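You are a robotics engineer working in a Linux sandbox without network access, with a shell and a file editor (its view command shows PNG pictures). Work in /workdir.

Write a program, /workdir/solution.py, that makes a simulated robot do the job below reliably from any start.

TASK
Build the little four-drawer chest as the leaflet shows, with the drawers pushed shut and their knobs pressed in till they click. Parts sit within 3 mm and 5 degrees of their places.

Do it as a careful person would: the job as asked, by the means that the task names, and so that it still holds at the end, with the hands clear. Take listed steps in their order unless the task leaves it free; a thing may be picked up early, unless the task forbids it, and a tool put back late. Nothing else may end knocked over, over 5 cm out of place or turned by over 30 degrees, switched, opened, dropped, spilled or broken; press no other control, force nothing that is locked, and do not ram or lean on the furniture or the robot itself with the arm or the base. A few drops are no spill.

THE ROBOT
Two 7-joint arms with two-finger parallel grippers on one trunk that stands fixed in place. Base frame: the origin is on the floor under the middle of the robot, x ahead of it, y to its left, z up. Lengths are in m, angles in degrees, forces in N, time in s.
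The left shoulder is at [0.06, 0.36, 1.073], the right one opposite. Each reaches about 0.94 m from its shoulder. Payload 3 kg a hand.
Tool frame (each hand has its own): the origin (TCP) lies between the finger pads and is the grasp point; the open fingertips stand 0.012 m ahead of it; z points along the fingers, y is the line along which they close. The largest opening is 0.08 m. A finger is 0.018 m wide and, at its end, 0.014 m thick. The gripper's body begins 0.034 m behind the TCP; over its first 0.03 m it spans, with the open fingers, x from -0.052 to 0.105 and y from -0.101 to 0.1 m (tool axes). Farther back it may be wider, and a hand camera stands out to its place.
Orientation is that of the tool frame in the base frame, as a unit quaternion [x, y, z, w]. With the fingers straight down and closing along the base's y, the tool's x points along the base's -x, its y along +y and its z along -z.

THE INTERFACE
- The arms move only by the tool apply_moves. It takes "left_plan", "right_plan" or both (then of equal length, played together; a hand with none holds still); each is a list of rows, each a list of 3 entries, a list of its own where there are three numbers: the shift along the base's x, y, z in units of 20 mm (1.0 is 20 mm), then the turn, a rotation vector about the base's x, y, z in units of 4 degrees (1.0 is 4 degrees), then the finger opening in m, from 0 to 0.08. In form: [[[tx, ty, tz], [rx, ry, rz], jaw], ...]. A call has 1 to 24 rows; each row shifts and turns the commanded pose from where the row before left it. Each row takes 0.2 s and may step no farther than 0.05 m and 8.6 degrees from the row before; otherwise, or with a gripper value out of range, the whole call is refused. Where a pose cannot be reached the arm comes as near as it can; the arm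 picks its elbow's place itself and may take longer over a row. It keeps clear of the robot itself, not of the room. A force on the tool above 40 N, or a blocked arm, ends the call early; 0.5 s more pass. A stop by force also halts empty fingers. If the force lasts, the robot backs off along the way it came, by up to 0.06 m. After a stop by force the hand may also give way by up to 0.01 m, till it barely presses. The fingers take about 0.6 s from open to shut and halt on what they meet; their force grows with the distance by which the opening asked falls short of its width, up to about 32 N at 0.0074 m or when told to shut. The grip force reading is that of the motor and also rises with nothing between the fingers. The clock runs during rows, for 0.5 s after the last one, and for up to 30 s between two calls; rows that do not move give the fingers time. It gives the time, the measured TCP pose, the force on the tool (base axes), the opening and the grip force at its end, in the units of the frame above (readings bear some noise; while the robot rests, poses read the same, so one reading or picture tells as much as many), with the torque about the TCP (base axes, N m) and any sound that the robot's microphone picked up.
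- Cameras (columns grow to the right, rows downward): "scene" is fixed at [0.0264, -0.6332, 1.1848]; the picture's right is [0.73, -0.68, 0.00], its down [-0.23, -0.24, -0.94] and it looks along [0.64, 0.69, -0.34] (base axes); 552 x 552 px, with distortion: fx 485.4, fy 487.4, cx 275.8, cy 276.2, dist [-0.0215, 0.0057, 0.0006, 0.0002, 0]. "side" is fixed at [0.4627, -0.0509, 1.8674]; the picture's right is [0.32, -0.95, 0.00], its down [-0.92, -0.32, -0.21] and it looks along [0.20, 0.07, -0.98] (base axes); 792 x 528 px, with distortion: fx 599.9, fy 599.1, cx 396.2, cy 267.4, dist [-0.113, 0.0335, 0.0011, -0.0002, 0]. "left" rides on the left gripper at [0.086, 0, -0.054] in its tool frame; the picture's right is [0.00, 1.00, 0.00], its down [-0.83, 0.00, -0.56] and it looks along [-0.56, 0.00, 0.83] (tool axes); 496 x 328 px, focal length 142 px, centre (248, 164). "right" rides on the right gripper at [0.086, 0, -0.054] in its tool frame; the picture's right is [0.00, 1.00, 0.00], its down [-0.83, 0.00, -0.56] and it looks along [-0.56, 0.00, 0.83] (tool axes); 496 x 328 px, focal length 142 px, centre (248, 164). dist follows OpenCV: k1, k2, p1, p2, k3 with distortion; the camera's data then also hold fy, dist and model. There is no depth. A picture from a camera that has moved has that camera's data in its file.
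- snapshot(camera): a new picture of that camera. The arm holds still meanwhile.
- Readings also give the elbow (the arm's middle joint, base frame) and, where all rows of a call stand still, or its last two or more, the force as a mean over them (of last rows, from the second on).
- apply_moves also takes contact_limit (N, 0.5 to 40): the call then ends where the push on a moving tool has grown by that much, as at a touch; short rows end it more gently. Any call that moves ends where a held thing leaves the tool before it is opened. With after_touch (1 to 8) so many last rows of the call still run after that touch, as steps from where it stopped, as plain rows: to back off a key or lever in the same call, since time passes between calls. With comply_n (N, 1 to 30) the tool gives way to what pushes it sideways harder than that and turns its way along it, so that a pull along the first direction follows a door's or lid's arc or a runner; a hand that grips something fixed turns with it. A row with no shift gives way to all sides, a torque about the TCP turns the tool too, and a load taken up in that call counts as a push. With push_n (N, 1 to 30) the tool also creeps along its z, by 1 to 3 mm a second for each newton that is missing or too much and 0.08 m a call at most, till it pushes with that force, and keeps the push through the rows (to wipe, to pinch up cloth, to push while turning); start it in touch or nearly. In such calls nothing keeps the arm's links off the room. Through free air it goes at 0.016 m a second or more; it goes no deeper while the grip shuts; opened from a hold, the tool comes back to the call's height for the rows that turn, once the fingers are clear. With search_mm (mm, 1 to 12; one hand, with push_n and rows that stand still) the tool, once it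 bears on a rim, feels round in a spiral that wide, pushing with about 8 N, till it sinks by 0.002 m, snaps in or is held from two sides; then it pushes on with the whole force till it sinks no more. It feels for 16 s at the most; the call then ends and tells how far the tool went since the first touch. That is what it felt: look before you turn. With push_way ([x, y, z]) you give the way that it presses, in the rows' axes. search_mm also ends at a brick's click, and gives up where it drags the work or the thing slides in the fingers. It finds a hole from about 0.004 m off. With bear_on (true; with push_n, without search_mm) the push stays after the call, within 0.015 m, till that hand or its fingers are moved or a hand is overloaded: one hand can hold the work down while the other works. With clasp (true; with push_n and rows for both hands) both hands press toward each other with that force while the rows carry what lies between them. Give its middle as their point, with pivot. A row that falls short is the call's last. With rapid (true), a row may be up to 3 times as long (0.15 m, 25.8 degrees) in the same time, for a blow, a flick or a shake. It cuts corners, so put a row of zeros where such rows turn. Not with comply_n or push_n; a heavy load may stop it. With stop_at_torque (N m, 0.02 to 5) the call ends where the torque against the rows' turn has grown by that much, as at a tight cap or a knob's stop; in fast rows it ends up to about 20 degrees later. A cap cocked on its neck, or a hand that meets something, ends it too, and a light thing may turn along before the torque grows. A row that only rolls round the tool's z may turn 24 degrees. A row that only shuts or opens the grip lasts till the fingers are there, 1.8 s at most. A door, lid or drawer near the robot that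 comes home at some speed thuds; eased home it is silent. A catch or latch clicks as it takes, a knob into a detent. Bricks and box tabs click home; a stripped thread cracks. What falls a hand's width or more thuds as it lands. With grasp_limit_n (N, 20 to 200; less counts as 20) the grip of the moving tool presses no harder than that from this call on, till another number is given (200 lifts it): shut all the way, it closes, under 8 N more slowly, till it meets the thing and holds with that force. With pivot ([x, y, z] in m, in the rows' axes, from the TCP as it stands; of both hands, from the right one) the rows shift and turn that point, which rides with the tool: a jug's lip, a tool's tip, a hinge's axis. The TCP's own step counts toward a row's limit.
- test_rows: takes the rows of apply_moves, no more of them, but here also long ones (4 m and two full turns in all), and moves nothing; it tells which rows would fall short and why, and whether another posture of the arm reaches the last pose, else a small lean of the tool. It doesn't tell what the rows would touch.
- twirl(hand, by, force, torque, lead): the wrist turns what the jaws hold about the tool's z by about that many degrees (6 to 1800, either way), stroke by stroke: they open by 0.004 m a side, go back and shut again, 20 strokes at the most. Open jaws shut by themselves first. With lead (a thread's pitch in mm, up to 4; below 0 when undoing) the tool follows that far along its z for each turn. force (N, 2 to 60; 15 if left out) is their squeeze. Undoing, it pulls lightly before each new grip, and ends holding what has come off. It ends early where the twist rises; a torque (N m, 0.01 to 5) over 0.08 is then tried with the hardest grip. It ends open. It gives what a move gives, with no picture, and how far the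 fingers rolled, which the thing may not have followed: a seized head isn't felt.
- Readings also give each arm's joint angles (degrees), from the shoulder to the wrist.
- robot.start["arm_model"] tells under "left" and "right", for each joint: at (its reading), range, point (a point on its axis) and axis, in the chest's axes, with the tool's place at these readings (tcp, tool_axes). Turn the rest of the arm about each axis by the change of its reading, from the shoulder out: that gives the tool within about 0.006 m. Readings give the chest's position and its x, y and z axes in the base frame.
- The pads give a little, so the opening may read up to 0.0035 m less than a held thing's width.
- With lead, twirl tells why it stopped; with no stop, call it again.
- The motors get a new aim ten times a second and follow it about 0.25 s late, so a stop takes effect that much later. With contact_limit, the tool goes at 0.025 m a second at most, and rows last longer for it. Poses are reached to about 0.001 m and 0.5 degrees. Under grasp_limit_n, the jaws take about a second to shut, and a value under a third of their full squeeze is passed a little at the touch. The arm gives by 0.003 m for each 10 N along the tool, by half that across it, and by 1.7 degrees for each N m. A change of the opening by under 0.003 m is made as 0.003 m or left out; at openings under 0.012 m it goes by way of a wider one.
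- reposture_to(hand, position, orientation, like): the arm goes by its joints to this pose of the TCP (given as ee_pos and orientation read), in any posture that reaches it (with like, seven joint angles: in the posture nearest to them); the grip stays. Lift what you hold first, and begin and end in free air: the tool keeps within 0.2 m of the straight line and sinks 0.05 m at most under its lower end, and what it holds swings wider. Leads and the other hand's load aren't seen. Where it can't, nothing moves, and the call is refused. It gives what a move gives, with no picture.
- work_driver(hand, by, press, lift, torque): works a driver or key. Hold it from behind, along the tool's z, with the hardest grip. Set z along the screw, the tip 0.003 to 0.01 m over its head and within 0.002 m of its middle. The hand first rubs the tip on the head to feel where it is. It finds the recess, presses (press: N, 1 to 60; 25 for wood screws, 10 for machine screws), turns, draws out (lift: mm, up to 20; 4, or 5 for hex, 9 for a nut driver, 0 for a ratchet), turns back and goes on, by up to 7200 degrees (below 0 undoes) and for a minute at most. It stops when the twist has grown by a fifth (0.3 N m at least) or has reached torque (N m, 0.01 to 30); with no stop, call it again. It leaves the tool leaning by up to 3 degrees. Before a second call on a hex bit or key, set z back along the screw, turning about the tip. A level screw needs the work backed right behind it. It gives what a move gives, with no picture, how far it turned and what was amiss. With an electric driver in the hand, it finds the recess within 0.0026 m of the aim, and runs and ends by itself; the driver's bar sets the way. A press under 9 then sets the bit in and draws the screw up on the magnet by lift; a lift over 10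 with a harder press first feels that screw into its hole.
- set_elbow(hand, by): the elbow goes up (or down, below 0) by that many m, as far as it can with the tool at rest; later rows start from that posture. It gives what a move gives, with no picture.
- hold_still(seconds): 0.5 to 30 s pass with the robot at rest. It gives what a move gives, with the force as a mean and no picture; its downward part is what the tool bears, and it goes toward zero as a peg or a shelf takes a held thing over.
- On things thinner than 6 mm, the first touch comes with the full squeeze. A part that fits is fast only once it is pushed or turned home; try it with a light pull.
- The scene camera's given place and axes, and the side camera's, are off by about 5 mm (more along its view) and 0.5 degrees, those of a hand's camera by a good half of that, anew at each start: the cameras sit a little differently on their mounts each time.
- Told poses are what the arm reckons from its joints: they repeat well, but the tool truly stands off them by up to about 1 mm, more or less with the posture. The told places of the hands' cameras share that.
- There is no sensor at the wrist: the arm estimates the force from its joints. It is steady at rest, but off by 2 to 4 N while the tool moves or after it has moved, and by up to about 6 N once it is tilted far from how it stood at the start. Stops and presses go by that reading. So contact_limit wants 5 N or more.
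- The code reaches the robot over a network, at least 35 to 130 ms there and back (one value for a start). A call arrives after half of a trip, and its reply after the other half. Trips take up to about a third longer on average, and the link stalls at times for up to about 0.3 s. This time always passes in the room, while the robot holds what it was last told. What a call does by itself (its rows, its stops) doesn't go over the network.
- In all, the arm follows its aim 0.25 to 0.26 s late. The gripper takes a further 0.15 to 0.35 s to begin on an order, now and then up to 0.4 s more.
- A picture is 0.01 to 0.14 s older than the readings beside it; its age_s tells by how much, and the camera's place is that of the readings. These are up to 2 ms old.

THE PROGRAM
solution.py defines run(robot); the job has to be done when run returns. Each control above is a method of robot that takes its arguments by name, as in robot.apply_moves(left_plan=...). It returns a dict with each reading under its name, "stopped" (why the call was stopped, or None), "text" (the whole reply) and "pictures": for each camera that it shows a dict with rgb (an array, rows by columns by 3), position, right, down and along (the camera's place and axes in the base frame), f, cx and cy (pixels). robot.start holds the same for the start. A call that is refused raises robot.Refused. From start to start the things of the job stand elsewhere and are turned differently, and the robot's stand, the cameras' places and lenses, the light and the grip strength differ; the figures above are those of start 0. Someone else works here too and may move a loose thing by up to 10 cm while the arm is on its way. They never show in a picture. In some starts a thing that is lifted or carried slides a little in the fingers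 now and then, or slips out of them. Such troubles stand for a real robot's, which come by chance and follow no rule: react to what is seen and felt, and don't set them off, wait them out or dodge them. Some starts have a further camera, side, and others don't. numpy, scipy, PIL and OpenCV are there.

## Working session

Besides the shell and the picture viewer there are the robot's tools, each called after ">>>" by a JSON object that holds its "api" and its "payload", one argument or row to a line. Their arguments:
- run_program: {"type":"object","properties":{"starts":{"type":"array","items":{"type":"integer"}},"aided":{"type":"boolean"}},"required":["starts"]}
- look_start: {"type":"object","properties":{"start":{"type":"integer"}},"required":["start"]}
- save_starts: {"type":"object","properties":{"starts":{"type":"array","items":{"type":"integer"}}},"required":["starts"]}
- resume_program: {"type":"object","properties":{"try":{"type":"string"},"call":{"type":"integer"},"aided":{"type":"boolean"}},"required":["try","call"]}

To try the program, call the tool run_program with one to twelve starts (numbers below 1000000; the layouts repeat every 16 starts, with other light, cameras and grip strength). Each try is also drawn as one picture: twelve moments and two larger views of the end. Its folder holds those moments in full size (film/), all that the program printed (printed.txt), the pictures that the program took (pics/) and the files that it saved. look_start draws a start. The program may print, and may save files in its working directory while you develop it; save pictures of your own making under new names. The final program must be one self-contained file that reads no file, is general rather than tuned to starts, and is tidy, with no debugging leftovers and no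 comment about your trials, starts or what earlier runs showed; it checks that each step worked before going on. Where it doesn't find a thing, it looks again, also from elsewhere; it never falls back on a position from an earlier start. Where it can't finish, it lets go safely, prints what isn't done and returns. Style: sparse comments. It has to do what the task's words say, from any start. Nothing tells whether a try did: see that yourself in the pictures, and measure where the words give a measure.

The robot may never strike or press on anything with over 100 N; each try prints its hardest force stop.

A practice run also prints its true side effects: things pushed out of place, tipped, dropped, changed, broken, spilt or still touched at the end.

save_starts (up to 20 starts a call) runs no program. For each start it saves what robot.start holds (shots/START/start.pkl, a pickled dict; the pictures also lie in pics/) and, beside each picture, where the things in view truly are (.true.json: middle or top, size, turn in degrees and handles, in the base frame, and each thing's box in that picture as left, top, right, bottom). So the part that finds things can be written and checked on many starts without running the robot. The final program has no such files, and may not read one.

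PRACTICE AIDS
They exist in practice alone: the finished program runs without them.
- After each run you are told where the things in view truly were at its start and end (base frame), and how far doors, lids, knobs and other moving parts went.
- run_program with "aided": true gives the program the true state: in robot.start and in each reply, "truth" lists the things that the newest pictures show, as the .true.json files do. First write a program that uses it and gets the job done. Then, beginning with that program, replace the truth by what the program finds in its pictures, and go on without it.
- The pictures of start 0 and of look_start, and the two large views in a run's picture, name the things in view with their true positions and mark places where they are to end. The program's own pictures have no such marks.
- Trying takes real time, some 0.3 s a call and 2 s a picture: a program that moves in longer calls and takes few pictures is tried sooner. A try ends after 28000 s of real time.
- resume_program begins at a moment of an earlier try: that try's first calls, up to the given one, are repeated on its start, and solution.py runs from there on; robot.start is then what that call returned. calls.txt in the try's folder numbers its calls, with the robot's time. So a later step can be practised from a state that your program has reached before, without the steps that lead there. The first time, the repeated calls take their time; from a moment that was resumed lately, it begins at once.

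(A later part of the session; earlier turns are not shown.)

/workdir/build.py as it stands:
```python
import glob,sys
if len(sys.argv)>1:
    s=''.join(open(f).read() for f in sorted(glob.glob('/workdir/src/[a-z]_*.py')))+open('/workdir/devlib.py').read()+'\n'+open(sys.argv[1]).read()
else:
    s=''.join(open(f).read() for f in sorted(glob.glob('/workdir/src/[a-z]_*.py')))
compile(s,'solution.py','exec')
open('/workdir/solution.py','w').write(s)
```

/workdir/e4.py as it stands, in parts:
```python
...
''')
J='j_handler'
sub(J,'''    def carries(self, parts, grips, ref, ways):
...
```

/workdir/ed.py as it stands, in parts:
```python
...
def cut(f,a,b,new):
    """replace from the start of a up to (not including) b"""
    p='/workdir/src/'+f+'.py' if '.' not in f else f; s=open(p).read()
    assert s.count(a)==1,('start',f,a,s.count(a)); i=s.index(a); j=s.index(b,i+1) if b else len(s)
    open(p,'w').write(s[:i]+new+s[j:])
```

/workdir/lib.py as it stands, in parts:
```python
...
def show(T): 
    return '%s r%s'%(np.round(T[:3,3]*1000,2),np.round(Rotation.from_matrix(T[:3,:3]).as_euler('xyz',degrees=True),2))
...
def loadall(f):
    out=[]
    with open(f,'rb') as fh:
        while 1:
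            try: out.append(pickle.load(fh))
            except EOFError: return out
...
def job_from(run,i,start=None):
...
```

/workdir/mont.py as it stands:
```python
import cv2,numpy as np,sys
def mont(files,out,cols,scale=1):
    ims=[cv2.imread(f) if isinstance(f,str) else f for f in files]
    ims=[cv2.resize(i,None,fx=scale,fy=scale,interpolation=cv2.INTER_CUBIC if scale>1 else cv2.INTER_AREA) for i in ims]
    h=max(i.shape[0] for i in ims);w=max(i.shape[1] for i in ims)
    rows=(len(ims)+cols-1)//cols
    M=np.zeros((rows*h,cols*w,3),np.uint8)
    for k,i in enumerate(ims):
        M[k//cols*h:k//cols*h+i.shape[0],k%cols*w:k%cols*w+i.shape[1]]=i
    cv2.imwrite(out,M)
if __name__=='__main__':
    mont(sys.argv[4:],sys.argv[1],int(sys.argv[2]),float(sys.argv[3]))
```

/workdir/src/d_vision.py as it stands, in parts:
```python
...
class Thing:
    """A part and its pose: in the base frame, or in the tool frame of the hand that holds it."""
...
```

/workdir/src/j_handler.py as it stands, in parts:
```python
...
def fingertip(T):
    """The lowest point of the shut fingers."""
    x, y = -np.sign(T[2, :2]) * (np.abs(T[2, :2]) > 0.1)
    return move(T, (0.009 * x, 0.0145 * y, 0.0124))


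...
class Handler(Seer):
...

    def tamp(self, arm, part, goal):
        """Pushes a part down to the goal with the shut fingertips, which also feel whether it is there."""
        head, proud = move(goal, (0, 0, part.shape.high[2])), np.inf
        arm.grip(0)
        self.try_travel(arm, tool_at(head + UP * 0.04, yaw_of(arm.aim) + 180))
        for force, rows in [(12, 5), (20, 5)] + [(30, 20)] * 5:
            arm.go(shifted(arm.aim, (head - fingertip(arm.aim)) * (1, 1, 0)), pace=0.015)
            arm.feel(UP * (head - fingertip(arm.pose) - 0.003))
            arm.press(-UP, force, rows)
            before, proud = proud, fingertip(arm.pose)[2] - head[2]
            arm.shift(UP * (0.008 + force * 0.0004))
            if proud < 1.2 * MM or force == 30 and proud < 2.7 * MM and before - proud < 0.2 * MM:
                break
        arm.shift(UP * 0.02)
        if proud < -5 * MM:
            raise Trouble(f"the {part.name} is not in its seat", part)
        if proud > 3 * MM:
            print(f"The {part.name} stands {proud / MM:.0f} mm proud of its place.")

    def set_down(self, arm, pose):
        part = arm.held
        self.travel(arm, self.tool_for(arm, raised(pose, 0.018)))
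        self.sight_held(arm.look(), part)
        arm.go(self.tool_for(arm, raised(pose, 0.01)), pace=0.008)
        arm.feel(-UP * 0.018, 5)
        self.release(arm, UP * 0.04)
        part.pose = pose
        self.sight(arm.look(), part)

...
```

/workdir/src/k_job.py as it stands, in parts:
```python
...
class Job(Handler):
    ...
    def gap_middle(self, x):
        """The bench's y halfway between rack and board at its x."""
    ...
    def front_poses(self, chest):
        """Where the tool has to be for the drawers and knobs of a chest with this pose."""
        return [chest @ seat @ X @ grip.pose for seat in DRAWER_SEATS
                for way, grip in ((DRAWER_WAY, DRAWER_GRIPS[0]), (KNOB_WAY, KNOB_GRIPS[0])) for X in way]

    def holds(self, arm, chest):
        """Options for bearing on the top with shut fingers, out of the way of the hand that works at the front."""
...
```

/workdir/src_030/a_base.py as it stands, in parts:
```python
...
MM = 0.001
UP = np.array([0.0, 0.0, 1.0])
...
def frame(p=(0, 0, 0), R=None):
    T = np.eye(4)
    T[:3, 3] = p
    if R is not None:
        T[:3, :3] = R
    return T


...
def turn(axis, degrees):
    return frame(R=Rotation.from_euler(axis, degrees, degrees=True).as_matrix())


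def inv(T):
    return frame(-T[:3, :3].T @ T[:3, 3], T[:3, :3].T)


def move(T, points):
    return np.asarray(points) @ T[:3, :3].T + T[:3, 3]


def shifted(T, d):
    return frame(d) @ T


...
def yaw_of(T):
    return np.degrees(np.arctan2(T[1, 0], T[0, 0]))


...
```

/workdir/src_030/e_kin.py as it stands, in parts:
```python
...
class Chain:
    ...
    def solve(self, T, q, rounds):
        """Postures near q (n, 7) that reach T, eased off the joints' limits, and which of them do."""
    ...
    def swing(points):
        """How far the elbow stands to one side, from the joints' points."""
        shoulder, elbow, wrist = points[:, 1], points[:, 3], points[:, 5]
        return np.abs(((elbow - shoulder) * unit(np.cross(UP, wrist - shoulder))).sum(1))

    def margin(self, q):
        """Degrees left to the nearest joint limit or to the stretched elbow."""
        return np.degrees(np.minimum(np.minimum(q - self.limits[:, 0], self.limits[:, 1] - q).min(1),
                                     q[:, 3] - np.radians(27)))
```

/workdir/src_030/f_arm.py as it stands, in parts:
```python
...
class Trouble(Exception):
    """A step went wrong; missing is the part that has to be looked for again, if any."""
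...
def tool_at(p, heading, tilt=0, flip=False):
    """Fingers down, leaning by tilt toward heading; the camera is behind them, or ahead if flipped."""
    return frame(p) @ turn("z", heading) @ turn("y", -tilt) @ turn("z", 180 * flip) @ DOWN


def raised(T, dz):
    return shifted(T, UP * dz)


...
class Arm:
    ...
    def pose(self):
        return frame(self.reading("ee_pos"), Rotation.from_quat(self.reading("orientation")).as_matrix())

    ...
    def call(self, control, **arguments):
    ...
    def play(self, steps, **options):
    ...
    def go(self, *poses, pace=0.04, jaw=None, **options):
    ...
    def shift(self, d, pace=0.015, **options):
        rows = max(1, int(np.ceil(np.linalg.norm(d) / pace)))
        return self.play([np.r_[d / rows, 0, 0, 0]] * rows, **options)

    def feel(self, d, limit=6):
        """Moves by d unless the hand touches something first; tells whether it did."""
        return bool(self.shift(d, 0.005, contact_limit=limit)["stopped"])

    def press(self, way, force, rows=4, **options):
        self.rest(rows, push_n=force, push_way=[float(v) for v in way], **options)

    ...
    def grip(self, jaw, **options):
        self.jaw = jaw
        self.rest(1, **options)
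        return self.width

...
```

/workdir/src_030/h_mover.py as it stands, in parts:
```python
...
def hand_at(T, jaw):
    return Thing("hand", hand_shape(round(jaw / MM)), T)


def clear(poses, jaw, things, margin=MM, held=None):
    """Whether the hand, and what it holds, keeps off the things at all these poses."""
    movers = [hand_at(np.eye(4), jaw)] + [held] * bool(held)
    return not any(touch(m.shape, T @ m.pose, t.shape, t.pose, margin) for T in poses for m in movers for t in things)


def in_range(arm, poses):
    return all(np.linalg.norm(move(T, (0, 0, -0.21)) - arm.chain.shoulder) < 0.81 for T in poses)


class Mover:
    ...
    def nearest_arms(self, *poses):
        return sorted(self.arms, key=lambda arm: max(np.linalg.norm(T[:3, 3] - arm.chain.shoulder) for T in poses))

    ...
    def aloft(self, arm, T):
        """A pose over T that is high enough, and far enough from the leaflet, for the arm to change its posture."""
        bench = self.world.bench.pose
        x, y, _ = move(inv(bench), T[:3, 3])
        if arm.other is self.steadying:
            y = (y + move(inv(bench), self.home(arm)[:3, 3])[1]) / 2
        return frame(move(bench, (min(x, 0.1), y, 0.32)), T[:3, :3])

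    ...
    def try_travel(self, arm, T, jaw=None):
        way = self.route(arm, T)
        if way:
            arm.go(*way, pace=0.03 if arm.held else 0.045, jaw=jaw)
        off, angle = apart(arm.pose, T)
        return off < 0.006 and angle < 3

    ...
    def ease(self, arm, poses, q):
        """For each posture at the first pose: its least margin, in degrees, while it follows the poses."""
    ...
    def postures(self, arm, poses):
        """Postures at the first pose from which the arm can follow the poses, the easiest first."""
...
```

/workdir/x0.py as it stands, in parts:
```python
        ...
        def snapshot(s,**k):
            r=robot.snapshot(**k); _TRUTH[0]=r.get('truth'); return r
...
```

```bash
cd /workdir; python3 tv.py 033_start29 372 462 all | grep -v "^#" | cut -c1-110
```

```text
372.8 l n1 [642 -110.4 784.7] r[-179.8 -0 -179.8] F[0.5 -0.7 -1.1] w251 
374.2 l n4 {cl: 6} [642.2 -110.9 769.8] r[-179.8 -0 -179.7] F[0.4 -1.1 1] w251 
375.5 l n1 [642.2 -110.9 769.9] r[-179.8 -0 -179.7] F[0.5 -1.1 1.2] w068 
376.5 l n2 [642.2 -110.9 769.9] r[-179.8 -0 -179.7] F[0.5 -1.1 1.2] w068 
378.1 l n5 [642 -111 781.8] r[-179.8 -0 -179.7] F[-0.5 0.1 -0.1] w068 
383.7 l n24 [702.9 52.7 906.5] r[179.9 0.3 62.3] F[-1 -1.5 -1.1] w068 
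386.5 l n10 [734.9 137.4 905.7] r[179.8 0 1.1] F[-0.2 -1.2 0.1] w068 
387.5 l n1 [734.1 136.8 897.4] r[179.9 0.1 1.5] F[-0.2 -0.8 -0.9] w068 
388.3 l n1 [737 137.4 898.7] r[179.8 0.1 1.6] F[1.7 -1.5 -0.9] w068 
389.4 l n1 [735.2 137.2 897.3] r[-179.7 -0.2 1] F[-1.8 -0.1 -0.7] w068 
390.6 l n2 {cl: 6} [735.3 136.9 890.4] r[-179.8 -0.2 1.1] F[-0.6 0 -0.1] w068 
391.7 l n5 {cl: 6} [735 136.8 887.3] r[-179.8 -0.2 1.1] F[-0.4 -0.4 -0.3] w068 TOUCH3
392.9 l n3 {p: 9} [735 135.8 887.2] r[-179.8 -0.3 1.1] F[-3.9 0.1 10.2] w068 
393.7 l n1 [735.3 136.2 887.4] r[-179.8 -0.2 1] F[-2.1 -0.4 0.6] w068 
394.6 l n1 {cl: 6} [736.8 136.8 889.7] r[-179.8 -0.2 1.1] F[0.3 -0.6 -1.5] w068 
395.7 l n5 {cl: 6} [737 136.7 887.9] r[-179.8 -0.2 1.1] F[-0.4 -0.6 -0.4] w068 TOUCH3
396.9 l n3 {p: 9} [737.7 136 887.8] r[-179.5 -0.1 1] F[-3.7 -1.7 10.7] w068 
397.7 l n1 [737.5 136 887.9] r[-179.5 -0 1] F[-1.6 -1.5 2.6] w068 
398.6 l n1 {cl: 6} [734.2 137.4 890] r[-179.5 -0 1.1] F[-1.7 0.6 0.5] w068 
400.0 l n5 {cl: 6} [734.4 137.1 882.8] r[-179.5 0.1 1.1] F[-0.6 0.9 -1.1] w068 TOUCH4
401.4 l n3 {cl: 12} [734.8 136.8 881.8] r[-179.5 -0.1 1.1] F[1.2 0.7 -0.6] w068 TOUCH3
402.6 l n3 {p: 12} [735 136.8 881.5] r[-179.5 -0.5 1.1] F[-0.3 0 11.9] w068 
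404.1 l n1 [734.9 137.1 881.4] r[-179.5 -0.5 1.1] F[1.1 0.2 -1.7] w239 
404.9 l n1 [735 137 881.5] r[-179.5 -0.5 1.1] F[1.1 0.2 -1.7] w239 
406.3 l n4 [734 137.5 913.4] r[-179.5 -0.5 1.1] F[0.4 0.5 -1.7] w239 
407.6 l n1 [734.1 137.3 913.5] r[-179.3 -0 1.1] F[-0.9 0.7 -0.2] w000 
408.9 l n3 [736.1 136.5 913] r[-180 0.5 1.1] F[-0.2 -0.1 -1.2] w000 
409.7 l n1 [736.2 136.9 913.3] r[-180 0.5 1.1] F[-0.6 0.5 -0.8] w000 
411.6 l n7 {cl: 6} [736.4 136.1 894.4] r[-180 0.5 1.1] F[-0.6 -0.5 -0.5] w000 TOUCH6
413.2 l n5 {p: 12} [737 135.9 893.9] r[-180 0.2 1.1] F[-1.2 -0.8 11.6] w000 
414.0 l n1 [736.2 137.2 899.3] r[-180 0.5 1.1] F[-0.3 0.9 -0.3] w000 
414.8 l n1 [736.2 137 899.3] r[-180 0.6 1.1] F[-0.2 1 -0.1] w000 
416.1 l n4 {cl: 6} [736.4 135.8 894.2] r[-180 0.6 1.1] F[0.8 -0.1 -0.4] w000 TOUCH3
417.7 l n5 {p: 20} [736.5 134.3 893.4] r[179.9 0.2 1] F[-5.5 0.2 18.9] w000 
418.7 l n2 [736.4 135.6 898.1] r[179.9 0.2 1] F[1.5 -1.2 0.1] w000 
419.6 l n1 [736.2 137.2 898] r[179.9 0.2 1] F[-1.4 -0.6 0.1] w000 
420.9 l n4 {cl: 6} [736.2 137.2 893.9] r[179.9 0.2 1] F[-0.3 0.2 0.1] w000 TOUCH4
425.6 l n20 {p: 30} [737.1 134.4 892.4] r[179.7 -0.5 0.9] F[-8.7 -1 29.6] w000 
426.6 l n2 [735.6 138 893.9] r[-179.9 0.2 0.9] F[-0.3 -0.2 -0.9] w000 
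427.4 l n1 [736.7 135.3 894.4] r[-179.9 0.2 0.9] F[0.8 0.5 -0.5] w000 
428.2 l n1 [736.4 137.2 894.6] r[-179.9 0.1 0.9] F[-2.1 1.4 0.3] w000 
429.4 l n3 {cl: 6} [736.5 136.5 892.7] r[-179.9 0.2 0.9] F[-0.6 1.2 0.1] w000 TOUCH3
434.1 l n20 {p: 30} [737.1 134.8 891.7] r[179.9 -0.3 0.8] F[-8.6 0.5 29.8] w000 
435.1 l n2 [736.5 137.1 894.4] r[179.9 0.3 0.8] F[-0.5 -0.3 -1.1] w000 
435.9 l n1 [736.2 137 894.6] r[179.9 0.3 0.8] F[-1.3 -0.1 -0.7] w000 
437.1 l n3 {cl: 6} [736 136.3 892.2] r[179.9 0.3 0.8] F[-0.9 1 0.5] w000 TOUCH3
441.7 l n20 {p: 30} [737 134.8 890.9] r[179.7 -0.3 0.8] F[-7.3 0 29.6] w000 
442.9 l n2 [735.7 137.2 893.7] r[-180 0.1 0.8] F[-0.2 -0.1 -1.4] w000 
443.7 l n1 [736.7 136.6 893.9] r[-180 0.1 0.8] F[0.1 0.2 -2] w000 
444.8 l n3 {cl: 6} [736.7 136.3 891.2] r[-180 0.1 0.8] F[-1.7 -1 0.7] w000 TOUCH3
449.5 l n20 {p: 30} [737.7 134.4 889.6] r[179.8 -0.2 1.3] F[-9.2 1.9 30.7] w000 
450.5 l n2 [735.4 136.7 891.1] r[179.9 0.1 1.1] F[-0.9 -0.3 -1.8] w000 
451.3 l n1 [736.8 135.8 890.9] r[179.9 0.1 1.1] F[-0.5 -1.9 0.1] w000 
452.4 l n2 {cl: 6} [737.6 136.4 890] r[179.9 0.1 1.1] F[0.4 -0.4 0.7] w000 TOUCH2
457.0 l n20 {p: 30} [738.4 134.2 888.7] r[179.8 -0.5 1.1] F[-7.7 1.1 30.6] w000 
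458.1 l n2 [737.6 136.5 891] r[179.9 0.3 1.1] F[-0.9 -1.6 -1.3] w000 
459.1 l n2 [736.8 136.5 911.6] r[179.8 0.3 1.1] F[0.5 1.1 -1.4] w000 
```

```bash
cd /workdir; for r in 033_start29 033_start24 033_start26 033_start17; do echo == $r; awk '/# # fit_dowel/{f=1; print "--"} /# # fit_top/{f=0} f' runs/$r/trace.txt | grep -E "^--|push_n" | sed -E "s/ apply n/ n/; s/'push_way.*\}//; s/\{'push_n'://; s/ r\[.*F\[/ F[/; s/ @.*//; s/ +/ /g" | awk '{ if ($1=="--") printf "\n"; else printf "p%s z%s w%s | ", $4, $7, $NF }' | sed 's/w0.0//g; s/,//g; s/]//g; s/ ww/ w/g'; echo; done
```

```text
== 033_start29

p9 z887.2 w068 | p9 z887.8 w068 | p12 z881.5 w068 | p12 z893.9 w000 | p20 z893.4 w000 | p30 z892.4 w000 | p30 z891.7 w000 | p30 z890.9 w000 | p30 z889.6 w000 | p30 z888.7 w000 | 
p9 z875.5 w068 | p12 z873.4 w068 | p12 z885.6 w000 | 
== 033_start24

p12 z878.6 w069 | p12 z890. w000 | p20 z889.7 w000 | p30 z886.1 w000 | 
p12 z882.4 w069 | p12 z893.9 w000 | p20 z893.4 w000 | p30 z892.4 w000 | p30 z891.2 w000 | p30 z890.2 w000 | p30 z889.3 w000 | p30 z888.4 w000 | 
== 033_start26

p12 z873.9 w073 | p12 z885.3 w000 | 
p12 z873.2 w073 | p12 z884.9 w000 | 
== 033_start17

p9 z-322.8 w072 | p9 z-324.3 w072 | p9 z-323.1 w072 | p12 z-324.6 w072 | p12 z-323.3 w000 | p20 z-323.3 w000 | p30 z-322.7 w000 | p30 z-322.2 w000 | p30 z-323.3 w000 | 
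p12 z-444.7 w072 | p12 z-444.9 w000 | p20 z-444.2 w000 | p30 z-444. w000 | p30 z-444.3 w000 | p30 z-443.5 w000 | p30 z-444.1 w000 | p30 z-444. w000 | 
```

```bash
cd /workdir; cat devlib.py; cat x1.py | head -40; grep -n " 40[4-9]\.[0-9]\| 41[0-3]\.[0-9]" runs/033_start29/calls.txt | cut -c1-100 | head -20; cat lib.py
```

```text
import pickle
np.set_printoptions(suppress=True,linewidth=200)
def show(T):
    return '%s r%s'%(np.round(T[:3,3]*1000,1),np.round(Rotation.from_matrix(T[:3,:3]).as_euler('xyz',degrees=True),1))
def truth_things(truth):
    out=[]
    for t in [t for t in truth if 'foot_top_z' in t]:
        x,y,z=t['centre']; T=flat(x,y,t['foot_top_z'][0],t['yaw']); n=t['name']
        m={'chest plinth':(PLINTH,mm(0,0,0)),'left side panel':(LEFT_SIDE,mm(-3,0,0)),'right side panel':(RIGHT_SIDE,mm(3,0,0)),'middle panel':(MIDDLE,mm(0,0,0)),'back panel':(BACK,mm(0,0,0)),'dowel':(DOWEL,mm(0,0,0)),'chest top':(TOP,mm(0,0,0)),'small drawer':(DRAWER,mm(0,0,0)),'drawer knob':(KNOB,mm(0,0,10))}
        if n in m: out.append(Thing(n,m[n][0],T@m[n][1]))
    return out
def tr(arm,name):
    return [(t['centre'],t['yaw'],t['tilt']) for t in arm.state['truth'] if t['name']==name]
def say(arm,tag,r=None):
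    extra='' if r is None else ' | '.join(l for l in r['text'].split('\n') if not l.startswith(('left_','right_','chest','time_s','left joints','right joints')))
    print(tag,show(arm.pose),'F',arm.force,'M',arm.reading('torque'),'w',arm.width,extra)
_call=Arm.call
def _traced(self,control,**a):
    r=_call(self,control,**a)
    extra=' | '.join(l for l in r['text'].split('\n') if not l.startswith(('left_','right_','chest','time_s','left joints','right joints','stops so far')))
    opts={k:v for k,v in a.items() if not k.endswith('_plan') and k not in('like','orientation','position')}
    n=len(a.get(self.hand+'_plan',[]))
    with open('trace.txt','a') as f: f.write('%.1f %s %s n%d %s %s F%s w%.4f %s @e%s q%s\n'%(r['time_s'],self.hand[0],control[:5],n,opts or '',show(self.pose),self.force,self.width,extra[:200],np.round(self.reading('elbow')*100).astype(int).tolist(),np.round(np.degrees(self.joints)).astype(int).tolist()))
    return r
Arm.call=_traced
_LOG=[]
_View=View.__init__
def _logged(self,picture,eye,jaw,other_tool=None):
    _View(self,picture,eye,jaw,other_tool)
    d={k:(np.asarray(v,np.uint8) if k=='rgb' else v) for k,v in picture.items()}
    with open('views.pkl','ab') as f: pickle.dump((eye.hand,d,jaw,other_tool,eye.pose),f)
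View.__init__=_logged
def loadall(f):
    out=[]
    with open(f,'rb') as fh:
        while 1:
            try: out.append(pickle.load(fh))
            except EOFError: return out
def run(robot):
    job=Job(robot); W=job.world; e=[e for e in loadall('/workdir/runs/030_start17/events.pkl') if e['n']==26][0]; arm=job.arms[1]
    W.rack.pose,W.board.pose=e['rack'],e['board']; chest=W.chest; chest.pose=e['after']; arm.eye.pose=e['eye']; W.bench.pose=flat(0,0,chest.pose[2,3],0)
    for jaw,tilt,force in [(55,38,8),(55,22,8),(55,30,8),(55,36,8),(55,24,8),(55,38,8),(55,22,8),(50,38,8),(50,22,8),(55,42,8)]:
        pose=mm(0,-3.5,22)@on_tips(tool_at((-0.003*(45-tilt)/15,0,-0.005),0,tilt,True),True)
        if arm.pose[:3,0]@(chest.pose@pose)[:3,0]<0: pose=mm(0,-3.5,22)@turn('z',180)@on_tips(tool_at((-0.003*(45-tilt)/15,0,-0.005),0,tilt,True),True)
        res=[]
        for d in (turn('z',30),turn('z',-30)):
            arm.go(raised(chest.pose@pose,0.02),jaw=jaw*MM); job.sight(arm.look(),chest); arm.go(raised(chest.pose@pose,0.008),pace=0.02)
            arm.feel(-UP*0.012); arm.press(-UP,force,3); depth=(arm.pose@inv(pose))[2,3]-0.74
            P=[T@pose for T in sampled([chest.pose,chest.pose@d,chest.pose@mm(0,3,0),chest.pose@d@mm(3,0,0),chest.pose@d],0.005,3)]
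            r=arm.play([between(A,B)*[1,1,0,0,0,1] for A,B in zip(P,P[1:])],push_n=force,push_way=[0,0,-1])
            res.append('%.1f %s'%(depth*1e3,(r['stopped'] or 'ok')[:18]))
            X=arm.pose@inv(pose); chest.pose=flat(*X[:2,3],W.level,yaw_of(X)); b=chest.pose
            arm.shift(UP*0.03); job.sight(arm.look(),chest); res[-1]+=' lag %.0f %.0f'%(apart(b,chest.pose)[0]*1e3,apart(b,chest.pose)[1])
        print(jaw,tilt,force,res)
335:335 404.1 s apply_moves
336:336 404.9 s apply_moves
337:337 406.3 s apply_moves
338:338 407.6 s apply_moves
339:339 407.7 s test_rows
340:340 408.9 s apply_moves
341:341 409.7 s apply_moves
342:342 411.6 s apply_moves
343:343 413.2 s apply_moves
import glob,pickle,json
exec(''.join(open(f).read() for f in sorted(glob.glob('/workdir/src/[a-z]_*.py'))))
from mont import mont
def overlay(v,things,scale=3,crop=None,scene=(),dots=True):
    im=np.clip(255*(v.rgb[:,:,::-1]/255.)**0.75,0,255).astype(np.uint8)
    im=cv2.resize(im,None,fx=scale,fy=scale,interpolation=cv2.INTER_CUBIC)
    allp=[]
    for t in things:
        if t.pose is None: continue
        P,px,n,l,_=v.edges(t,list(things)+list(scene),crowd=0)
        allp.append(px)
        if dots:
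            for p in px: cv2.circle(im,tuple(np.round(((p+0.5)*scale-0.5)*16).astype(int)),12,(255,255,0),-1,cv2.LINE_AA,4)
    if crop=='auto':
        a=np.vstack(allp); crop=(max(0,a[:,0].min()-8),a[:,0].max()+8,max(0,a[:,1].min()-8),a[:,1].max()+8) if len(a) else None
    if crop: im=im[int(crop[2]*scale):int(crop[3]*scale),int(crop[0]*scale):int(crop[1]*scale)]
    return np.ascontiguousarray(im[::-1,::-1])
def truth_things(truth):
    out=[]
    for t in [t for t in truth if 'foot_top_z' in t]:
        x,y,z=t['centre']; T=flat(x,y,t['foot_top_z'][0],t['yaw']); n=t['name']
        m={'chest plinth':(PLINTH,mm(0,0,0)),'left side panel':(LEFT_SIDE,mm(-3,0,0)),'right side panel':(RIGHT_SIDE,mm(3,0,0)),'middle panel':(MIDDLE,mm(0,0,0)),'back panel':(BACK,mm(0,0,0)),'dowel':(DOWEL,mm(0,0,0)),'chest top':(TOP,mm(0,0,0)),'small drawer':(DRAWER,mm(0,0,0)),'drawer knob':(KNOB,mm(0,0,10))}
        if n in m: out.append(Thing(n,m[n][0],T@m[n][1]))
    return out
def show(T): 
    return '%s r%s'%(np.round(T[:3,3]*1000,2),np.round(Rotation.from_matrix(T[:3,:3]).as_euler('xyz',degrees=True),2))
def loadlog(f):
    log=pickle.load(open(f,'rb')); eyes={h:Eye(h) for h in HANDS}
    views=[View(p,eyes[h],r[h+'_gripper_width']) for h,r,p,t in log]
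    return log,eyes,views
np.set_printoptions(suppress=True,linewidth=160)
def loadfit(run):
    log,eyes,views=loadlog(run+'/log.pkl')
    th=truth_things(max([l[3] for l in log],key=len))
    E,Ps=pickle.load(open(run+'/fit.pkl','rb'))
    for h in eyes: eyes[h].pose=E[h]
    for t,P in zip(th,Ps): t.pose=P
    return views,th
def fuse(pairs,ax,val,ur,vr,res=0.1,grid=5,dmax=0.2,scene=(),gamma=0.7):
    """pairs (view,thing); plane axis ax = val (mm) in the part's frame"""
    us=np.arange(ur[0],ur[1],res);vs=np.arange(vr[1],vr[0],-res)
    a,b=[i for i in range(3) if i!=ax]
    P=np.zeros((len(vs),len(us),3));P[...,a]=us[None];P[...,b]=vs[:,None];P[...,ax]=val
    S=np.zeros((len(vs),len(us),3));W=np.zeros((len(vs),len(us),1))+1e-9
    for v,t in pairs:
        T=v.placed(t); X=move(T,P*MM); d=X.mean((0,1))-v.camera[:3,3]; D=np.linalg.norm(d)
        if D>dmax: continue
        c=abs(T[:3,ax]@d/D)
        Xs=X[::5,::5]; m=v.sees(Xs.reshape(-1,3),scene).reshape(Xs.shape[:2])
        m=cv2.resize(m.astype(np.float32),X.shape[1::-1])[...,None]*(c/D**2)**3
        im=v.sample(v.project(X)); S+=im*m; W+=m
    im=np.clip(255*(np.clip(S/W,0,255)/255)**gamma,0,255).astype(np.uint8)[...,::-1].copy()
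    for g in np.arange(np.ceil(ur[0]/grid),ur[1]/grid)*grid:
        x=int(round((g-ur[0])/res)); cv2.putText(im,str(int(g)),(x-8,12),0,0.35,(0,255,255))
        for h in np.arange(np.ceil(vr[0]/grid),vr[1]/grid)*grid: cv2.circle(im,(x,int(round((vr[1]-h)/res))),1,(255,255,0),-1)
    for h in np.arange(np.ceil(vr[0]/grid),vr[1]/grid)*grid: cv2.putText(im,str(int(h)),(0,int(round((vr[1]-h)/res))+4),0,0.35,(0,255,255))
    return im
def loadpic(f,eye,jaw=0.08):
    d=json.load(open(f[:-4]+'.json')); d['rgb']=cv2.imread(f)[:,:,::-1]
    return View(d,eye,jaw)
def loadviews(run):
    out=[];eyes={h:Eye(h) for h in HANDS}
    with open(run+'/views.pkl','rb') as f:
        while 1:
            try: h,d,jaw,o,E=pickle.load(f)
            except EOFError: break
            out.append(View(d,eyes[h],jaw,o)); out[-1].then=E
    return out,eyes
def loadall(f):
    out=[]
    with open(f,'rb') as fh:
        while 1:
            try: out.append(pickle.load(fh))
            except EOFError: return out
def rundir(r): return sorted(glob.glob('/workdir/runs/%s*'%r))[0]
def setworld(W,e):
    W.rack.pose,W.board.pose=e['rack'],e['board']
    if 'bench' in e:
        W.bench.pose=e['bench']; W.leaflet.shape=Shape(e['leaflet'][0].reshape(-1,6)/MM,step=12); W.leaflet.pose=e['leaflet'][1]
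    for p,(pose,hand,fitted,seat) in zip(W.parts,e['parts']):
        if fitted: W.attach(p,seat)
        p.pose,p.hand=pose,hand
    return W
def job_from(run,i,start=None):
    import mock
    e=loadall(rundir(run)+'/troubles.pkl')[i]; n=int(rundir(run).split('start')[-1])%16
    f=mock.Fake(n); f.start.update({k:v for k,v in e['state'].items() if k!='pictures'}); 
    for h in HANDS: f.q[h]=np.radians(f.start[h+'_joint angles']); f.T[h]=frame(f.start[h+'_ee_pos'],Rotation.from_quat(f.start[h+'_orientation']).as_matrix())
    chest=frame(f.start['chest position'],np.array(f.start['chest axes']).T); f.ch={h:Chain(f.start['arm_model'][h],chest) for h in HANDS}
    j=Job(f); setworld(j.world,e); j.station=e['station']
    for a,jaw,E in zip(j.arms,e['jaws'],e['eyes']):
        a.jaw=jaw; a.eye.pose=E; a.held=next((p for p in j.world.parts if p.hand==a.hand),None)
        if e['steadying']==a.hand: j.steadying=a
    return j
```

```bash
cd /workdir; cat > x1.py <<'E'
def run(robot):
    job=Job(robot); arm=job.arms[0]; arm.jaw=0
    def T(tag):
        t=robot.snapshot(camera='left')['truth']
        d=min((x for x in t if x['name']=='dowel'),key=lambda x:-x['centre'][2]); p=[x for x in t if x['name']=='left side panel'][0]
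        print(tag,np.round(arm.pose[:3,3]*1e3,1),arm.force,'dowel',d['centre'],d['tilt'],d['foot_top_z'],'panel',p['centre'],p['tilt'])
    T('start')
    arm.feel(-UP*0.024); T('touch')
    for force,r in ((12,1.5),(12,2.5),(20,2),(30,2)):
        a=np.linspace(0,4*np.pi,17); P=np.vstack([[0,0,0],np.c_[np.cos(a),np.sin(a),0*a]*r*MM,[0,0,0]])
        arm.play([np.zeros(6)]*3+[np.r_[d,0,0,0] for d in np.diff(P,axis=0)],push_n=force,push_way=[0,0,-1]); T('wiggle %d %.1f'%(force,r))
        arm.shift(UP*0.015); arm.go(frame((0.7362,0.137,arm.aim[2,3]),arm.aim[:3,:3])); arm.feel(-UP*0.016)
    r=arm.shift(-UP*0.02,0.002,contact_limit=38); T('hard '+str(r['stopped']))
E
python3 build.py x1.py
```

```text
(no output)
```

>>> {"api": "resume_program", "payload": {
  "try": "033_start29",
  "call": 341,
  "aided": true
}}

```text
start 29: the program ran to its end; ended at 446 s after 25 calls; force stops 0; side effects: cc dowel0 is still touched; picture: runs/034_start29/film.png
truly, at the start (base frame, m): chest plinth middle [0.859, 0.053, 0.751], turned -10.0 degrees; left side panel middle [0.687, 0.418, 0.801], turned -90.0 degrees; right side panel middle [0.688, 0.294, 0.801], turned -90.0 degrees; middle panel middle [0.684, 0.356, 0.801], turned -90.0 degrees; back panel middle [0.7, 0.216, 0.797], turned 0.0 degrees; dowel middle [0.698, 0.045, 0.755], turned 180.0 degrees; dowel middle [0.694, 0.076, 0.755], turned -47.0 degrees; chest top middle [0.849, 0.362, 0.768], turned -90.0 degrees; small drawer middle [0.833, -0.12, 0.771], turned -91.0 degrees; small drawer middle [0.832, -0.193, 0.771], turned -91.0 degrees; small drawer middle [0.831, -0.266, 0.771], turned -91.0 degrees; small drawer middle [0.83, -0.339, 0.771], turned -91.0 degrees;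 drawer knob middle [0.708, -0.117, 0.758], turned -91.0 degrees; drawer knob middle [0.707, -0.19, 0.758], turned -91.0 degrees; drawer knob middle [0.706, -0.263, 0.758], turned -91.0 degrees; drawer knob middle [0.705, -0.336, 0.758], turned -91.0 degrees
truly, at the end (base frame, m): chest plinth middle [0.738, 0.07, 0.751], turned -89.0 degrees; left side panel middle [0.74, 0.133, 0.806], turned -89.0 degrees; right side panel middle [0.742, 0.005, 0.806], turned -89.0 degrees; middle panel middle [0.734, 0.07, 0.806], turned -89.0 degrees; back panel middle [0.785, 0.069, 0.81], turned -89.0 degrees; dowel middle [0.737, 0.135, 0.862], turned 0.0 degrees; dowel middle [0.75, -0.147, 0.764], turned -52.0 degrees; chest top middle [0.849, 0.362, 0.768], turned -90.0 degrees; small drawer middle [0.833, -0.12, 0.771], turned -91.0 degrees; small drawer middle [0.832, -0.193, 0.771], turned -91.0 degrees; small drawer middle [0.831, -0.266, 0.771], turned -91.0 degrees; small drawer middle [0.83, -0.339, 0.771], turned -91.0 degrees; drawer knob middle [0.708, -0.117, 0.758], turned -91.0 degrees; drawer knob middle [0.707, -0.19, 0.758], turned -91.0 degrees; drawer knob middle [0.706, -0.263, 0.758], turned -91.0 degrees; drawer knob middle [0.705, -0.336, 0.758], turned -91.0 degrees
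start [736.3 137.  913.5] [-0.6  0.5 -0.8] dowel [0.736, 0.137, 0.867] 3 [0.852, 0.882] panel [0.738, 0.134, 0.806] 0
touch [736.6 135.9 894.2] [ 0.5 -1.   0.6] dowel [0.736, 0.137, 0.867] 4 [0.852, 0.882] panel [0.738, 0.134, 0.806] 0
wiggle 12 1.5 [737.  135.8 893.5] [-2.8 -0.7 11.9] dowel [0.736, 0.137, 0.866] 4 [0.851, 0.882] panel [0.738, 0.134, 0.806] 0
wiggle 12 2.5 [737.8 136.2 892.1] [-0.1 -1.5 10.1] dowel [0.736, 0.137, 0.865] 4 [0.849, 0.88] panel [0.739, 0.134, 0.806] 0
wiggle 20 2.0 [737.1 134.9 891. ] [-4.5  2.7 18.1] dowel [0.737, 0.135, 0.864] 5 [0.849, 0.879] panel [0.739, 0.133, 0.806] 1
wiggle 30 2.0 [737.4 135.4 889.9] [-9.3  1.5 28.5] dowel [0.737, 0.135, 0.863] 4 [0.848, 0.878] panel [0.74, 0.133, 0.806] 1
hard None [736.4 135.2 889.5] [-10.3   2.1  33.7] dowel [0.737, 0.135, 0.862] 4 [0.847, 0.878] panel [0.74, 0.133, 0.806] 1
```

```bash
cd /workdir; cat > q5.py <<'E'
from lib import *
import sys
for d in sorted(sum((glob.glob('runs/%s_*'%r) for r in sys.argv[1:]),[])):
    try: E=loadall(d+'/events.pkl')
    except Exception: continue
    out=[];last=None
    for e in E:
        if not e['truth']: continue
        ds=[t for t in e['truth'] if t['name']=='dowel' and t['centre'][2]>0.85]
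        if e['parts'][7][2] : break
        s=' '.join('%d/%d'%(round(t['centre'][2]*1e3)-859,t['tilt']) for t in ds)
        if s and s!=last: out.append(s)
        last=s
    print(d[5:],' | '.join(out))
E
python3 q5.py 026 027 030 033
```

```text
026_start0 32/1 | 24/1 | 0/1 | 31/1 0/1 | 24/1 0/1 | 0/1 0/1 | 0/0 0/1 | 0/2 0/1
026_start12 33/0 | 24/1 | 0/1 | 0/0 | 0/0 31/0 | 0/0 24/0 | 0/0 6/1 | 0/0 13/1 | 0/0 26/1 | 0/0 1/1 | 0/0 | 0/1
026_start2 33/0 | 24/0 | 0/0 | 0/0 32/1 | 0/0 25/1 | 0/0 0/2 | 0/0 0/0 | -1/1 -1/5 | 0/0 0/0
026_start7 
027_start12 32/1 | 24/1 | 0/0 | 0/0 31/1 | 0/0 25/1 | 0/0 1/2 | 0/0
027_start14 32/1 | 25/1 | 0/0 | 0/0 32/0 | 0/0 25/0 | 0/0 0/0
027_start2 32/0 | 23/0 | 0/0 | 0/0 32/0 | 0/0 24/0 | 0/0 0/0
027_start5 32/1 | 24/1 | 26/1 | 5/2 | 31/1 5/2 | 23/1 5/2 | 0/2 5/2
027_start7 32/0 | 24/0 | 0/0 | 32/0 0/0 | 24/0 0/0 | 21/0 0/0 | 23/1 0/0 | 0/0 0/0
027_start9 32/1 | 23/1 | 0/0 | 32/0 0/0 | 25/0 0/0 | 5/2 0/0
030_start17 32/1 | 24/1 | 0/1 | 32/0 0/1 | 24/0 0/1 | 28/0 0/1
030_start19 31/1 | 23/0 | 0/0 | 0/0 32/1 | 0/0 24/1 | 0/0 0/0
030_start20 31/1 | 24/1 | 0/1 | 0/1 33/1 | 0/1 24/1 | 0/1 0/1
030_start22 32/0 | 24/0 | 0/1 | 0/1 32/0 | 0/1 24/0 | 0/1 0/2
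030_start24 32/0 | 24/0 | 0/2 | 31/0 0/2 | 24/1 0/2
030_start26 33/1 | 25/1 | 27/1 | 25/1 | 1/2 | 32/0 1/2 | 24/0 1/2
033_start17 33/1 | 24/1 | 0/2 | 32/1 0/2 | 24/1 0/2 | 0/3 0/2
033_start24 31/0 | 24/0 | 0/1 | 33/0 0/1 | 24/0 0/1 | 2/3 0/1
033_start26 33/0 | 24/0 | 0/0 | 0/0 32/1 | 0/0 25/1 | 0/0 0/0
033_start27 
033_start29 32/0 | 24/0 | 23/0 | 3/2 | 3/2 31/0 | 3/2 25/0 | 3/2 0/0
033_start31 
```

```bash
cd /workdir; cat > x1.py <<'E'
def run(robot):
    job=Job(robot); arm=job.arms[0]; arm.jaw=0
    def T(tag):
        t=robot.snapshot(camera='left')['truth']
        d=min((x for x in t if x['name']=='dowel'),key=lambda x:-x['centre'][2]); p=[x for x in t if x['name']=='left side panel'][0]
        print(tag,np.round(arm.pose[:3,3]*1e3,1),arm.force,d['centre'],d['tilt'],p['centre'][:2],p['tilt'])
    arm.feel(-UP*0.024); T('touch')
    arm.press(-UP,30,8,bear_on=True); T('press')
    for i in range(7):
        arm.call('hold_still',seconds=6); T('hold')
    arm.shift(UP*0.02); T('up')
E
python3 build.py x1.py
```

```text
(no output)
```

>>> {"api": "resume_program", "payload": {
  "try": "033_start29",
  "call": 341,
  "aided": true
}}

```text
start 29: the program ran to its end; ended at 463 s after 20 calls; force stops 0; side effects: none; picture: runs/035_start29/film.png
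truly, at the start (base frame, m): chest plinth middle [0.859, 0.053, 0.751], turned -10.0 degrees; left side panel middle [0.687, 0.418, 0.801], turned -90.0 degrees; right side panel middle [0.688, 0.294, 0.801], turned -90.0 degrees; middle panel middle [0.684, 0.356, 0.801], turned -90.0 degrees; back panel middle [0.7, 0.216, 0.797], turned 0.0 degrees; dowel middle [0.698, 0.045, 0.755], turned 180.0 degrees; dowel middle [0.694, 0.076, 0.755], turned -47.0 degrees; chest top middle [0.849, 0.362, 0.768], turned -90.0 degrees; small drawer middle [0.833, -0.12, 0.771], turned -91.0 degrees; small drawer middle [0.832, -0.193, 0.771], turned -91.0 degrees; small drawer middle [0.831, -0.266, 0.771], turned -91.0 degrees; small drawer middle [0.83, -0.339, 0.771], turned -91.0 degrees; drawer knob middle [0.708, -0.117, 0.758], turned -91.0 degrees; drawer knob middle [0.707, -0.19, 0.758], turned -91.0 degrees; drawer knob middle [0.706, -0.263, 0.758], turned -91.0 degrees; drawer knob middle [0.705, -0.336, 0.758], turned -91.0 degrees
truly, at the end (base frame, m): chest plinth middle [0.739, 0.069, 0.751], turned -89.0 degrees; left side panel middle [0.741, 0.134, 0.806], turned -89.0 degrees; right side panel middle [0.743, 0.005, 0.806], turned -89.0 degrees; middle panel middle [0.735, 0.07, 0.806], turned -89.0 degrees; back panel middle [0.786, 0.069, 0.81], turned -89.0 degrees; dowel middle [0.738, 0.136, 0.859], turned 0.0 degrees; dowel middle [0.75, -0.147, 0.764], turned -52.0 degrees; chest top middle [0.849, 0.362, 0.768], turned -90.0 degrees; small drawer middle [0.833, -0.12, 0.771], turned -91.0 degrees; small drawer middle [0.832, -0.193, 0.771], turned -91.0 degrees; small drawer middle [0.831, -0.266, 0.771], turned -91.0 degrees; small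 drawer middle [0.83, -0.339, 0.771], turned -91.0 degrees; drawer knob middle [0.708, -0.117, 0.758], turned -91.0 degrees; drawer knob middle [0.707, -0.19, 0.758], turned -91.0 degrees; drawer knob middle [0.706, -0.263, 0.758], turned -91.0 degrees; drawer knob middle [0.705, -0.336, 0.758], turned -91.0 degrees
touch [736.5 135.9 894.3] [-0.8 -0.3 -0.4] [0.736, 0.137, 0.867] 4 [0.738, 0.134] 0
press [737.3 133.5 892.8] [-7.4 -1.3 30.8] [0.736, 0.135, 0.866] 6 [0.738, 0.134] 0
hold [737.6 134.6 891.3] [-5.1 -0.7 28.5] [0.737, 0.136, 0.864] 5 [0.739, 0.134] 0
hold [737.8 134.6 889.4] [-5.4 -0.1 27.2] [0.737, 0.136, 0.863] 4 [0.74, 0.134] 0
hold [738.1 134.3 885.8] [-5.9  0.9 28.5] [0.737, 0.135, 0.859] 3 [0.74, 0.133] 1
hold [738.5 134.4 885.8] [-4.6  0.9 28.3] [0.738, 0.136, 0.859] 3 [0.741, 0.133] 0
hold [738.6 134.5 885.7] [-3.7  0.8 28.1] [0.738, 0.136, 0.859] 2 [0.741, 0.133] 0
hold [738.9 134.6 885.7] [-3.8  0.7 28.6] [0.738, 0.136, 0.859] 2 [0.741, 0.133] 0
hold [739.1 134.7 885.7] [-3.   0.7 28.5] [0.739, 0.136, 0.859] 2 [0.741, 0.133] 0
up [736.5 136.9 887.6] [-0.9  0.3 -0.3] [0.738, 0.136, 0.859] 1 [0.741, 0.134] 0
```

```bash
cd /workdir; python3 - <<'E'
from ed import *
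cut('j_handler','    def tamp(self','    def set_down','''    def tamp(self, arm, part, goal):
        """Pushes a part down to the goal with the shut fingertips, which also feel whether it is there."""
        head = move(goal, (0, 0, part.shape.high[2]))

        def proud():
            return fingertip(arm.pose)[2] - head[2]

        arm.grip(0)
        self.try_travel(arm, tool_at(head + UP * 0.04, yaw_of(arm.aim) + 180))
        arm.go(shifted(arm.aim, (head - fingertip(arm.aim)) * (1, 1, 0)), pace=0.015)
        arm.feel(-UP * (proud() + 0.003))
        arm.press(-UP, 12, 5)
        if proud() > 1.2 * MM:
            arm.press(-UP, 30, 8, bear_on=True)
            for _ in range(15):
                before = proud()
                arm.call("hold_still", seconds=6)
                if before - proud() < 0.2 * MM:
                    break
        left = proud()
        arm.shift(UP * 0.048, 0.008)
        if left < -5 * MM:
            raise Trouble(f"the {part.name} is not in its seat", part)
        if left > 3 * MM:
            print(f"The {part.name} stands {left / MM:.0f} mm proud of its place.")

''')
E
cat ed.py; cat > t13.py <<'E'
from lib import *
j=job_from('033_start17',0); W=j.world
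print(show(W.chest.pose),show(j.station),show(W.bench.pose))
arm=j.nearest_arms(W.board.pose)[1]; print(arm.hand,arm.chain.shoulder,arm.other.chain.shoulder, show(arm.pose))
for nm,C in (('now',W.chest.pose),('station',j.station)):
    o=list(j.holds(arm,C)); print(nm,len(o))
    for a,p,_ in o[:40]:
        q=j.postures(arm,p); high=j.aloft(arm,p[0]); q2=j.postures(arm,[high,raised(p[0],0.07)]+p)
        print(show(inv(C)@p[1]),len(q),len(q2),round(np.linalg.norm(move(p[1],(0,0,-0.21))-arm.chain.shoulder),3))
E
python3 t13.py
```

```text
def sub(f,a,b,n=1):
    p='/workdir/src/'+f+'.py' if '.' not in f else f; s=open(p).read()
    assert s.count(a)>=1,('missing',f,a[:60]); assert n!=1 or s.count(a)==1,('multi',f,a[:60])
    open(p,'w').write(s.replace(a,b))
def cut(f,a,b,new):
    """replace from the start of a up to (not including) b"""
    p='/workdir/src/'+f+'.py' if '.' not in f else f; s=open(p).read()
    assert s.count(a)==1,('start',f,a,s.count(a)); i=s.index(a); j=s.index(b,i+1) if b else len(s)
    open(p,'w').write(s[:i]+new+s[j:])
[ 582.72 -386.02  738.74] r[   0.     -0.   -116.63] [ 581.3  -387.3   738.72] r[   0.      0.   -116.95] [ 490.16 -284.64  738.56] r[  0.     0.   -45.11]
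left [0.06   0.3598 1.0729] [ 0.06   -0.3602  1.0729] [ 306.7  112.  1091.1] r[180.     0.   135.08]
now 2
[-68.71  42.74 151.02] r[135.   0. 120.] 0 0 0.806
[-73.02  40.26 150.76] r[120.   0. 120.] 0 0 0.782
station 2
[-68.71  42.74 151.02] r[135.   0. 120.] 0 0 0.807
[-73.02  40.26 150.76] r[120.   0. 120.] 0 0 0.782
```

```bash
cd /workdir; cat > t13.py <<'E'
from lib import *
j=job_from('033_start17',0); W=j.world
arm=j.nearest_arms(W.board.pose)[1]; C=W.chest.pose
print(show(inv(W.bench.pose)@C), j.gap_middle(0.135))
things = [hand_at(T, 0.06) for T in j.front_poses(C)[8:]]; carcass = Thing("chest", W.carcass, C)
for a,poses,_ in j.holds(arm,C):
    seeds = np.random.default_rng(0).uniform(*arm.chain.limits.T, (32, 7)) * (0.3, 0.5, 0.2, 1, 1, 0.8, 1)
    seeds[:, 0] += np.arctan2(*(poses[0][:2, 3] - arm.chain.shoulder[:2])[::-1])
    q, reached, P = arm.chain.solve(poses[0], seeds, 30)
    print(reached.sum())
    for k in np.where(reached)[0][:6]: print(np.degrees(q[k]).round(), arm.chain.margin(q[k:k+1]).round(), arm.chain.swing(P[k:k+1]).round(3), (P[k,3,2]-arm.chain.shoulder[2]).round(3), j.ease(arm,poses[:1]+poses,q[k:k+1]))
print(np.degrees(np.arctan2(*(inv(C)[:3,:3]@(C[:3,3]-arm.chain.shoulder))[1::-1])))
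for tilt in (45,60,70,80):
  for spot in [(-0.07,0.042,0.132),(-0.078,0.05,0.132),(-0.078,0.02,0.132),(-0.078,0,0.132)]:
    for heading in (30,45,60,75):
      for roll in (0,180,90,270):
        T = C @ tool_at(spot, heading, tilt) @ turn("z", roll); T = shifted(T, T[:3, 3] - fingertip(T)); poses = [raised(T, 0.05), T]
        if in_range(arm,poses) and clear(poses[::-1], 0, things, 0.012) and clear([raised(T, 0.004)], 0, [carcass]):
            q=j.postures(arm,poses)
            print(tilt,spot,heading,roll,round(np.linalg.norm(move(T,(0,0,-0.21))-arm.chain.shoulder),3),[np.degrees(x).round().tolist() for x in q[:1]])
E
python3 t13.py; grep -n "carcass\|walls" src/g_world.py
```

```text
[137.16  -5.97   0.17] r[  0.    -0.   -71.52] (np.float64(-0.008481917381923831), np.float64(1.0))
0
11
[  25.   87.   66.   40.  -20.   29. -148.] [12.] [0.038] -0.015 [2.36013162]
[  32.   78.   41.   40.   17.   29. -162.] [13.] [0.027] 0.007 [2.23307557]
[  37.   75.   27.   38.   36.   31. -168.] [11.] [0.016] 0.011 [-1.19675323]
[  36.   75.   29.   39.   33.   31. -167.] [12.] [0.017] 0.011 [-1.08247039]
[  42.   89.   33.   13.   21.   41. -158.] [-14.] [0.023] -0.062 [-1.8261175]
[-116.  -84.  116.   36.  126.   55. -171.] [9.] [0.027] -0.005 [-1.84931321]
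61.6561415259435
45 (-0.07, 0.042, 0.132) 30 90 0.806 []
45 (-0.078, 0.05, 0.132) 45 90 0.789 []
45 (-0.078, 0.02, 0.132) 30 90 0.783 [[47.0, 67.0, -1.0, 44.0, 45.0, 41.0, -157.0]]
60 (-0.07, 0.042, 0.132) 30 90 0.782 []
60 (-0.078, 0.05, 0.132) 30 90 0.787 []
60 (-0.078, 0.02, 0.132) 30 90 0.758 [[44.0, 63.0, 6.0, 54.0, 69.0, 33.0, -183.0]]
70 (-0.078, 0.05, 0.132) 30 90 0.779 []
80 (-0.07, 0.042, 0.132) 30 90 0.77 [[24.0, 80.0, 54.0, 47.0, 48.0, 24.0, -201.0]]
80 (-0.078, 0.05, 0.132) 30 90 0.776 []
35:        self.walls = joined([(PLINTH, np.eye(4))] + [(part.shape, part.seat) for part in self.panels])
36:        self.carcass = joined([(self.walls, np.eye(4)), (TOP, self.top.seat)])
73:        """Notes the part as fitted. Those of the carcass become one shape with the plinth."""
```

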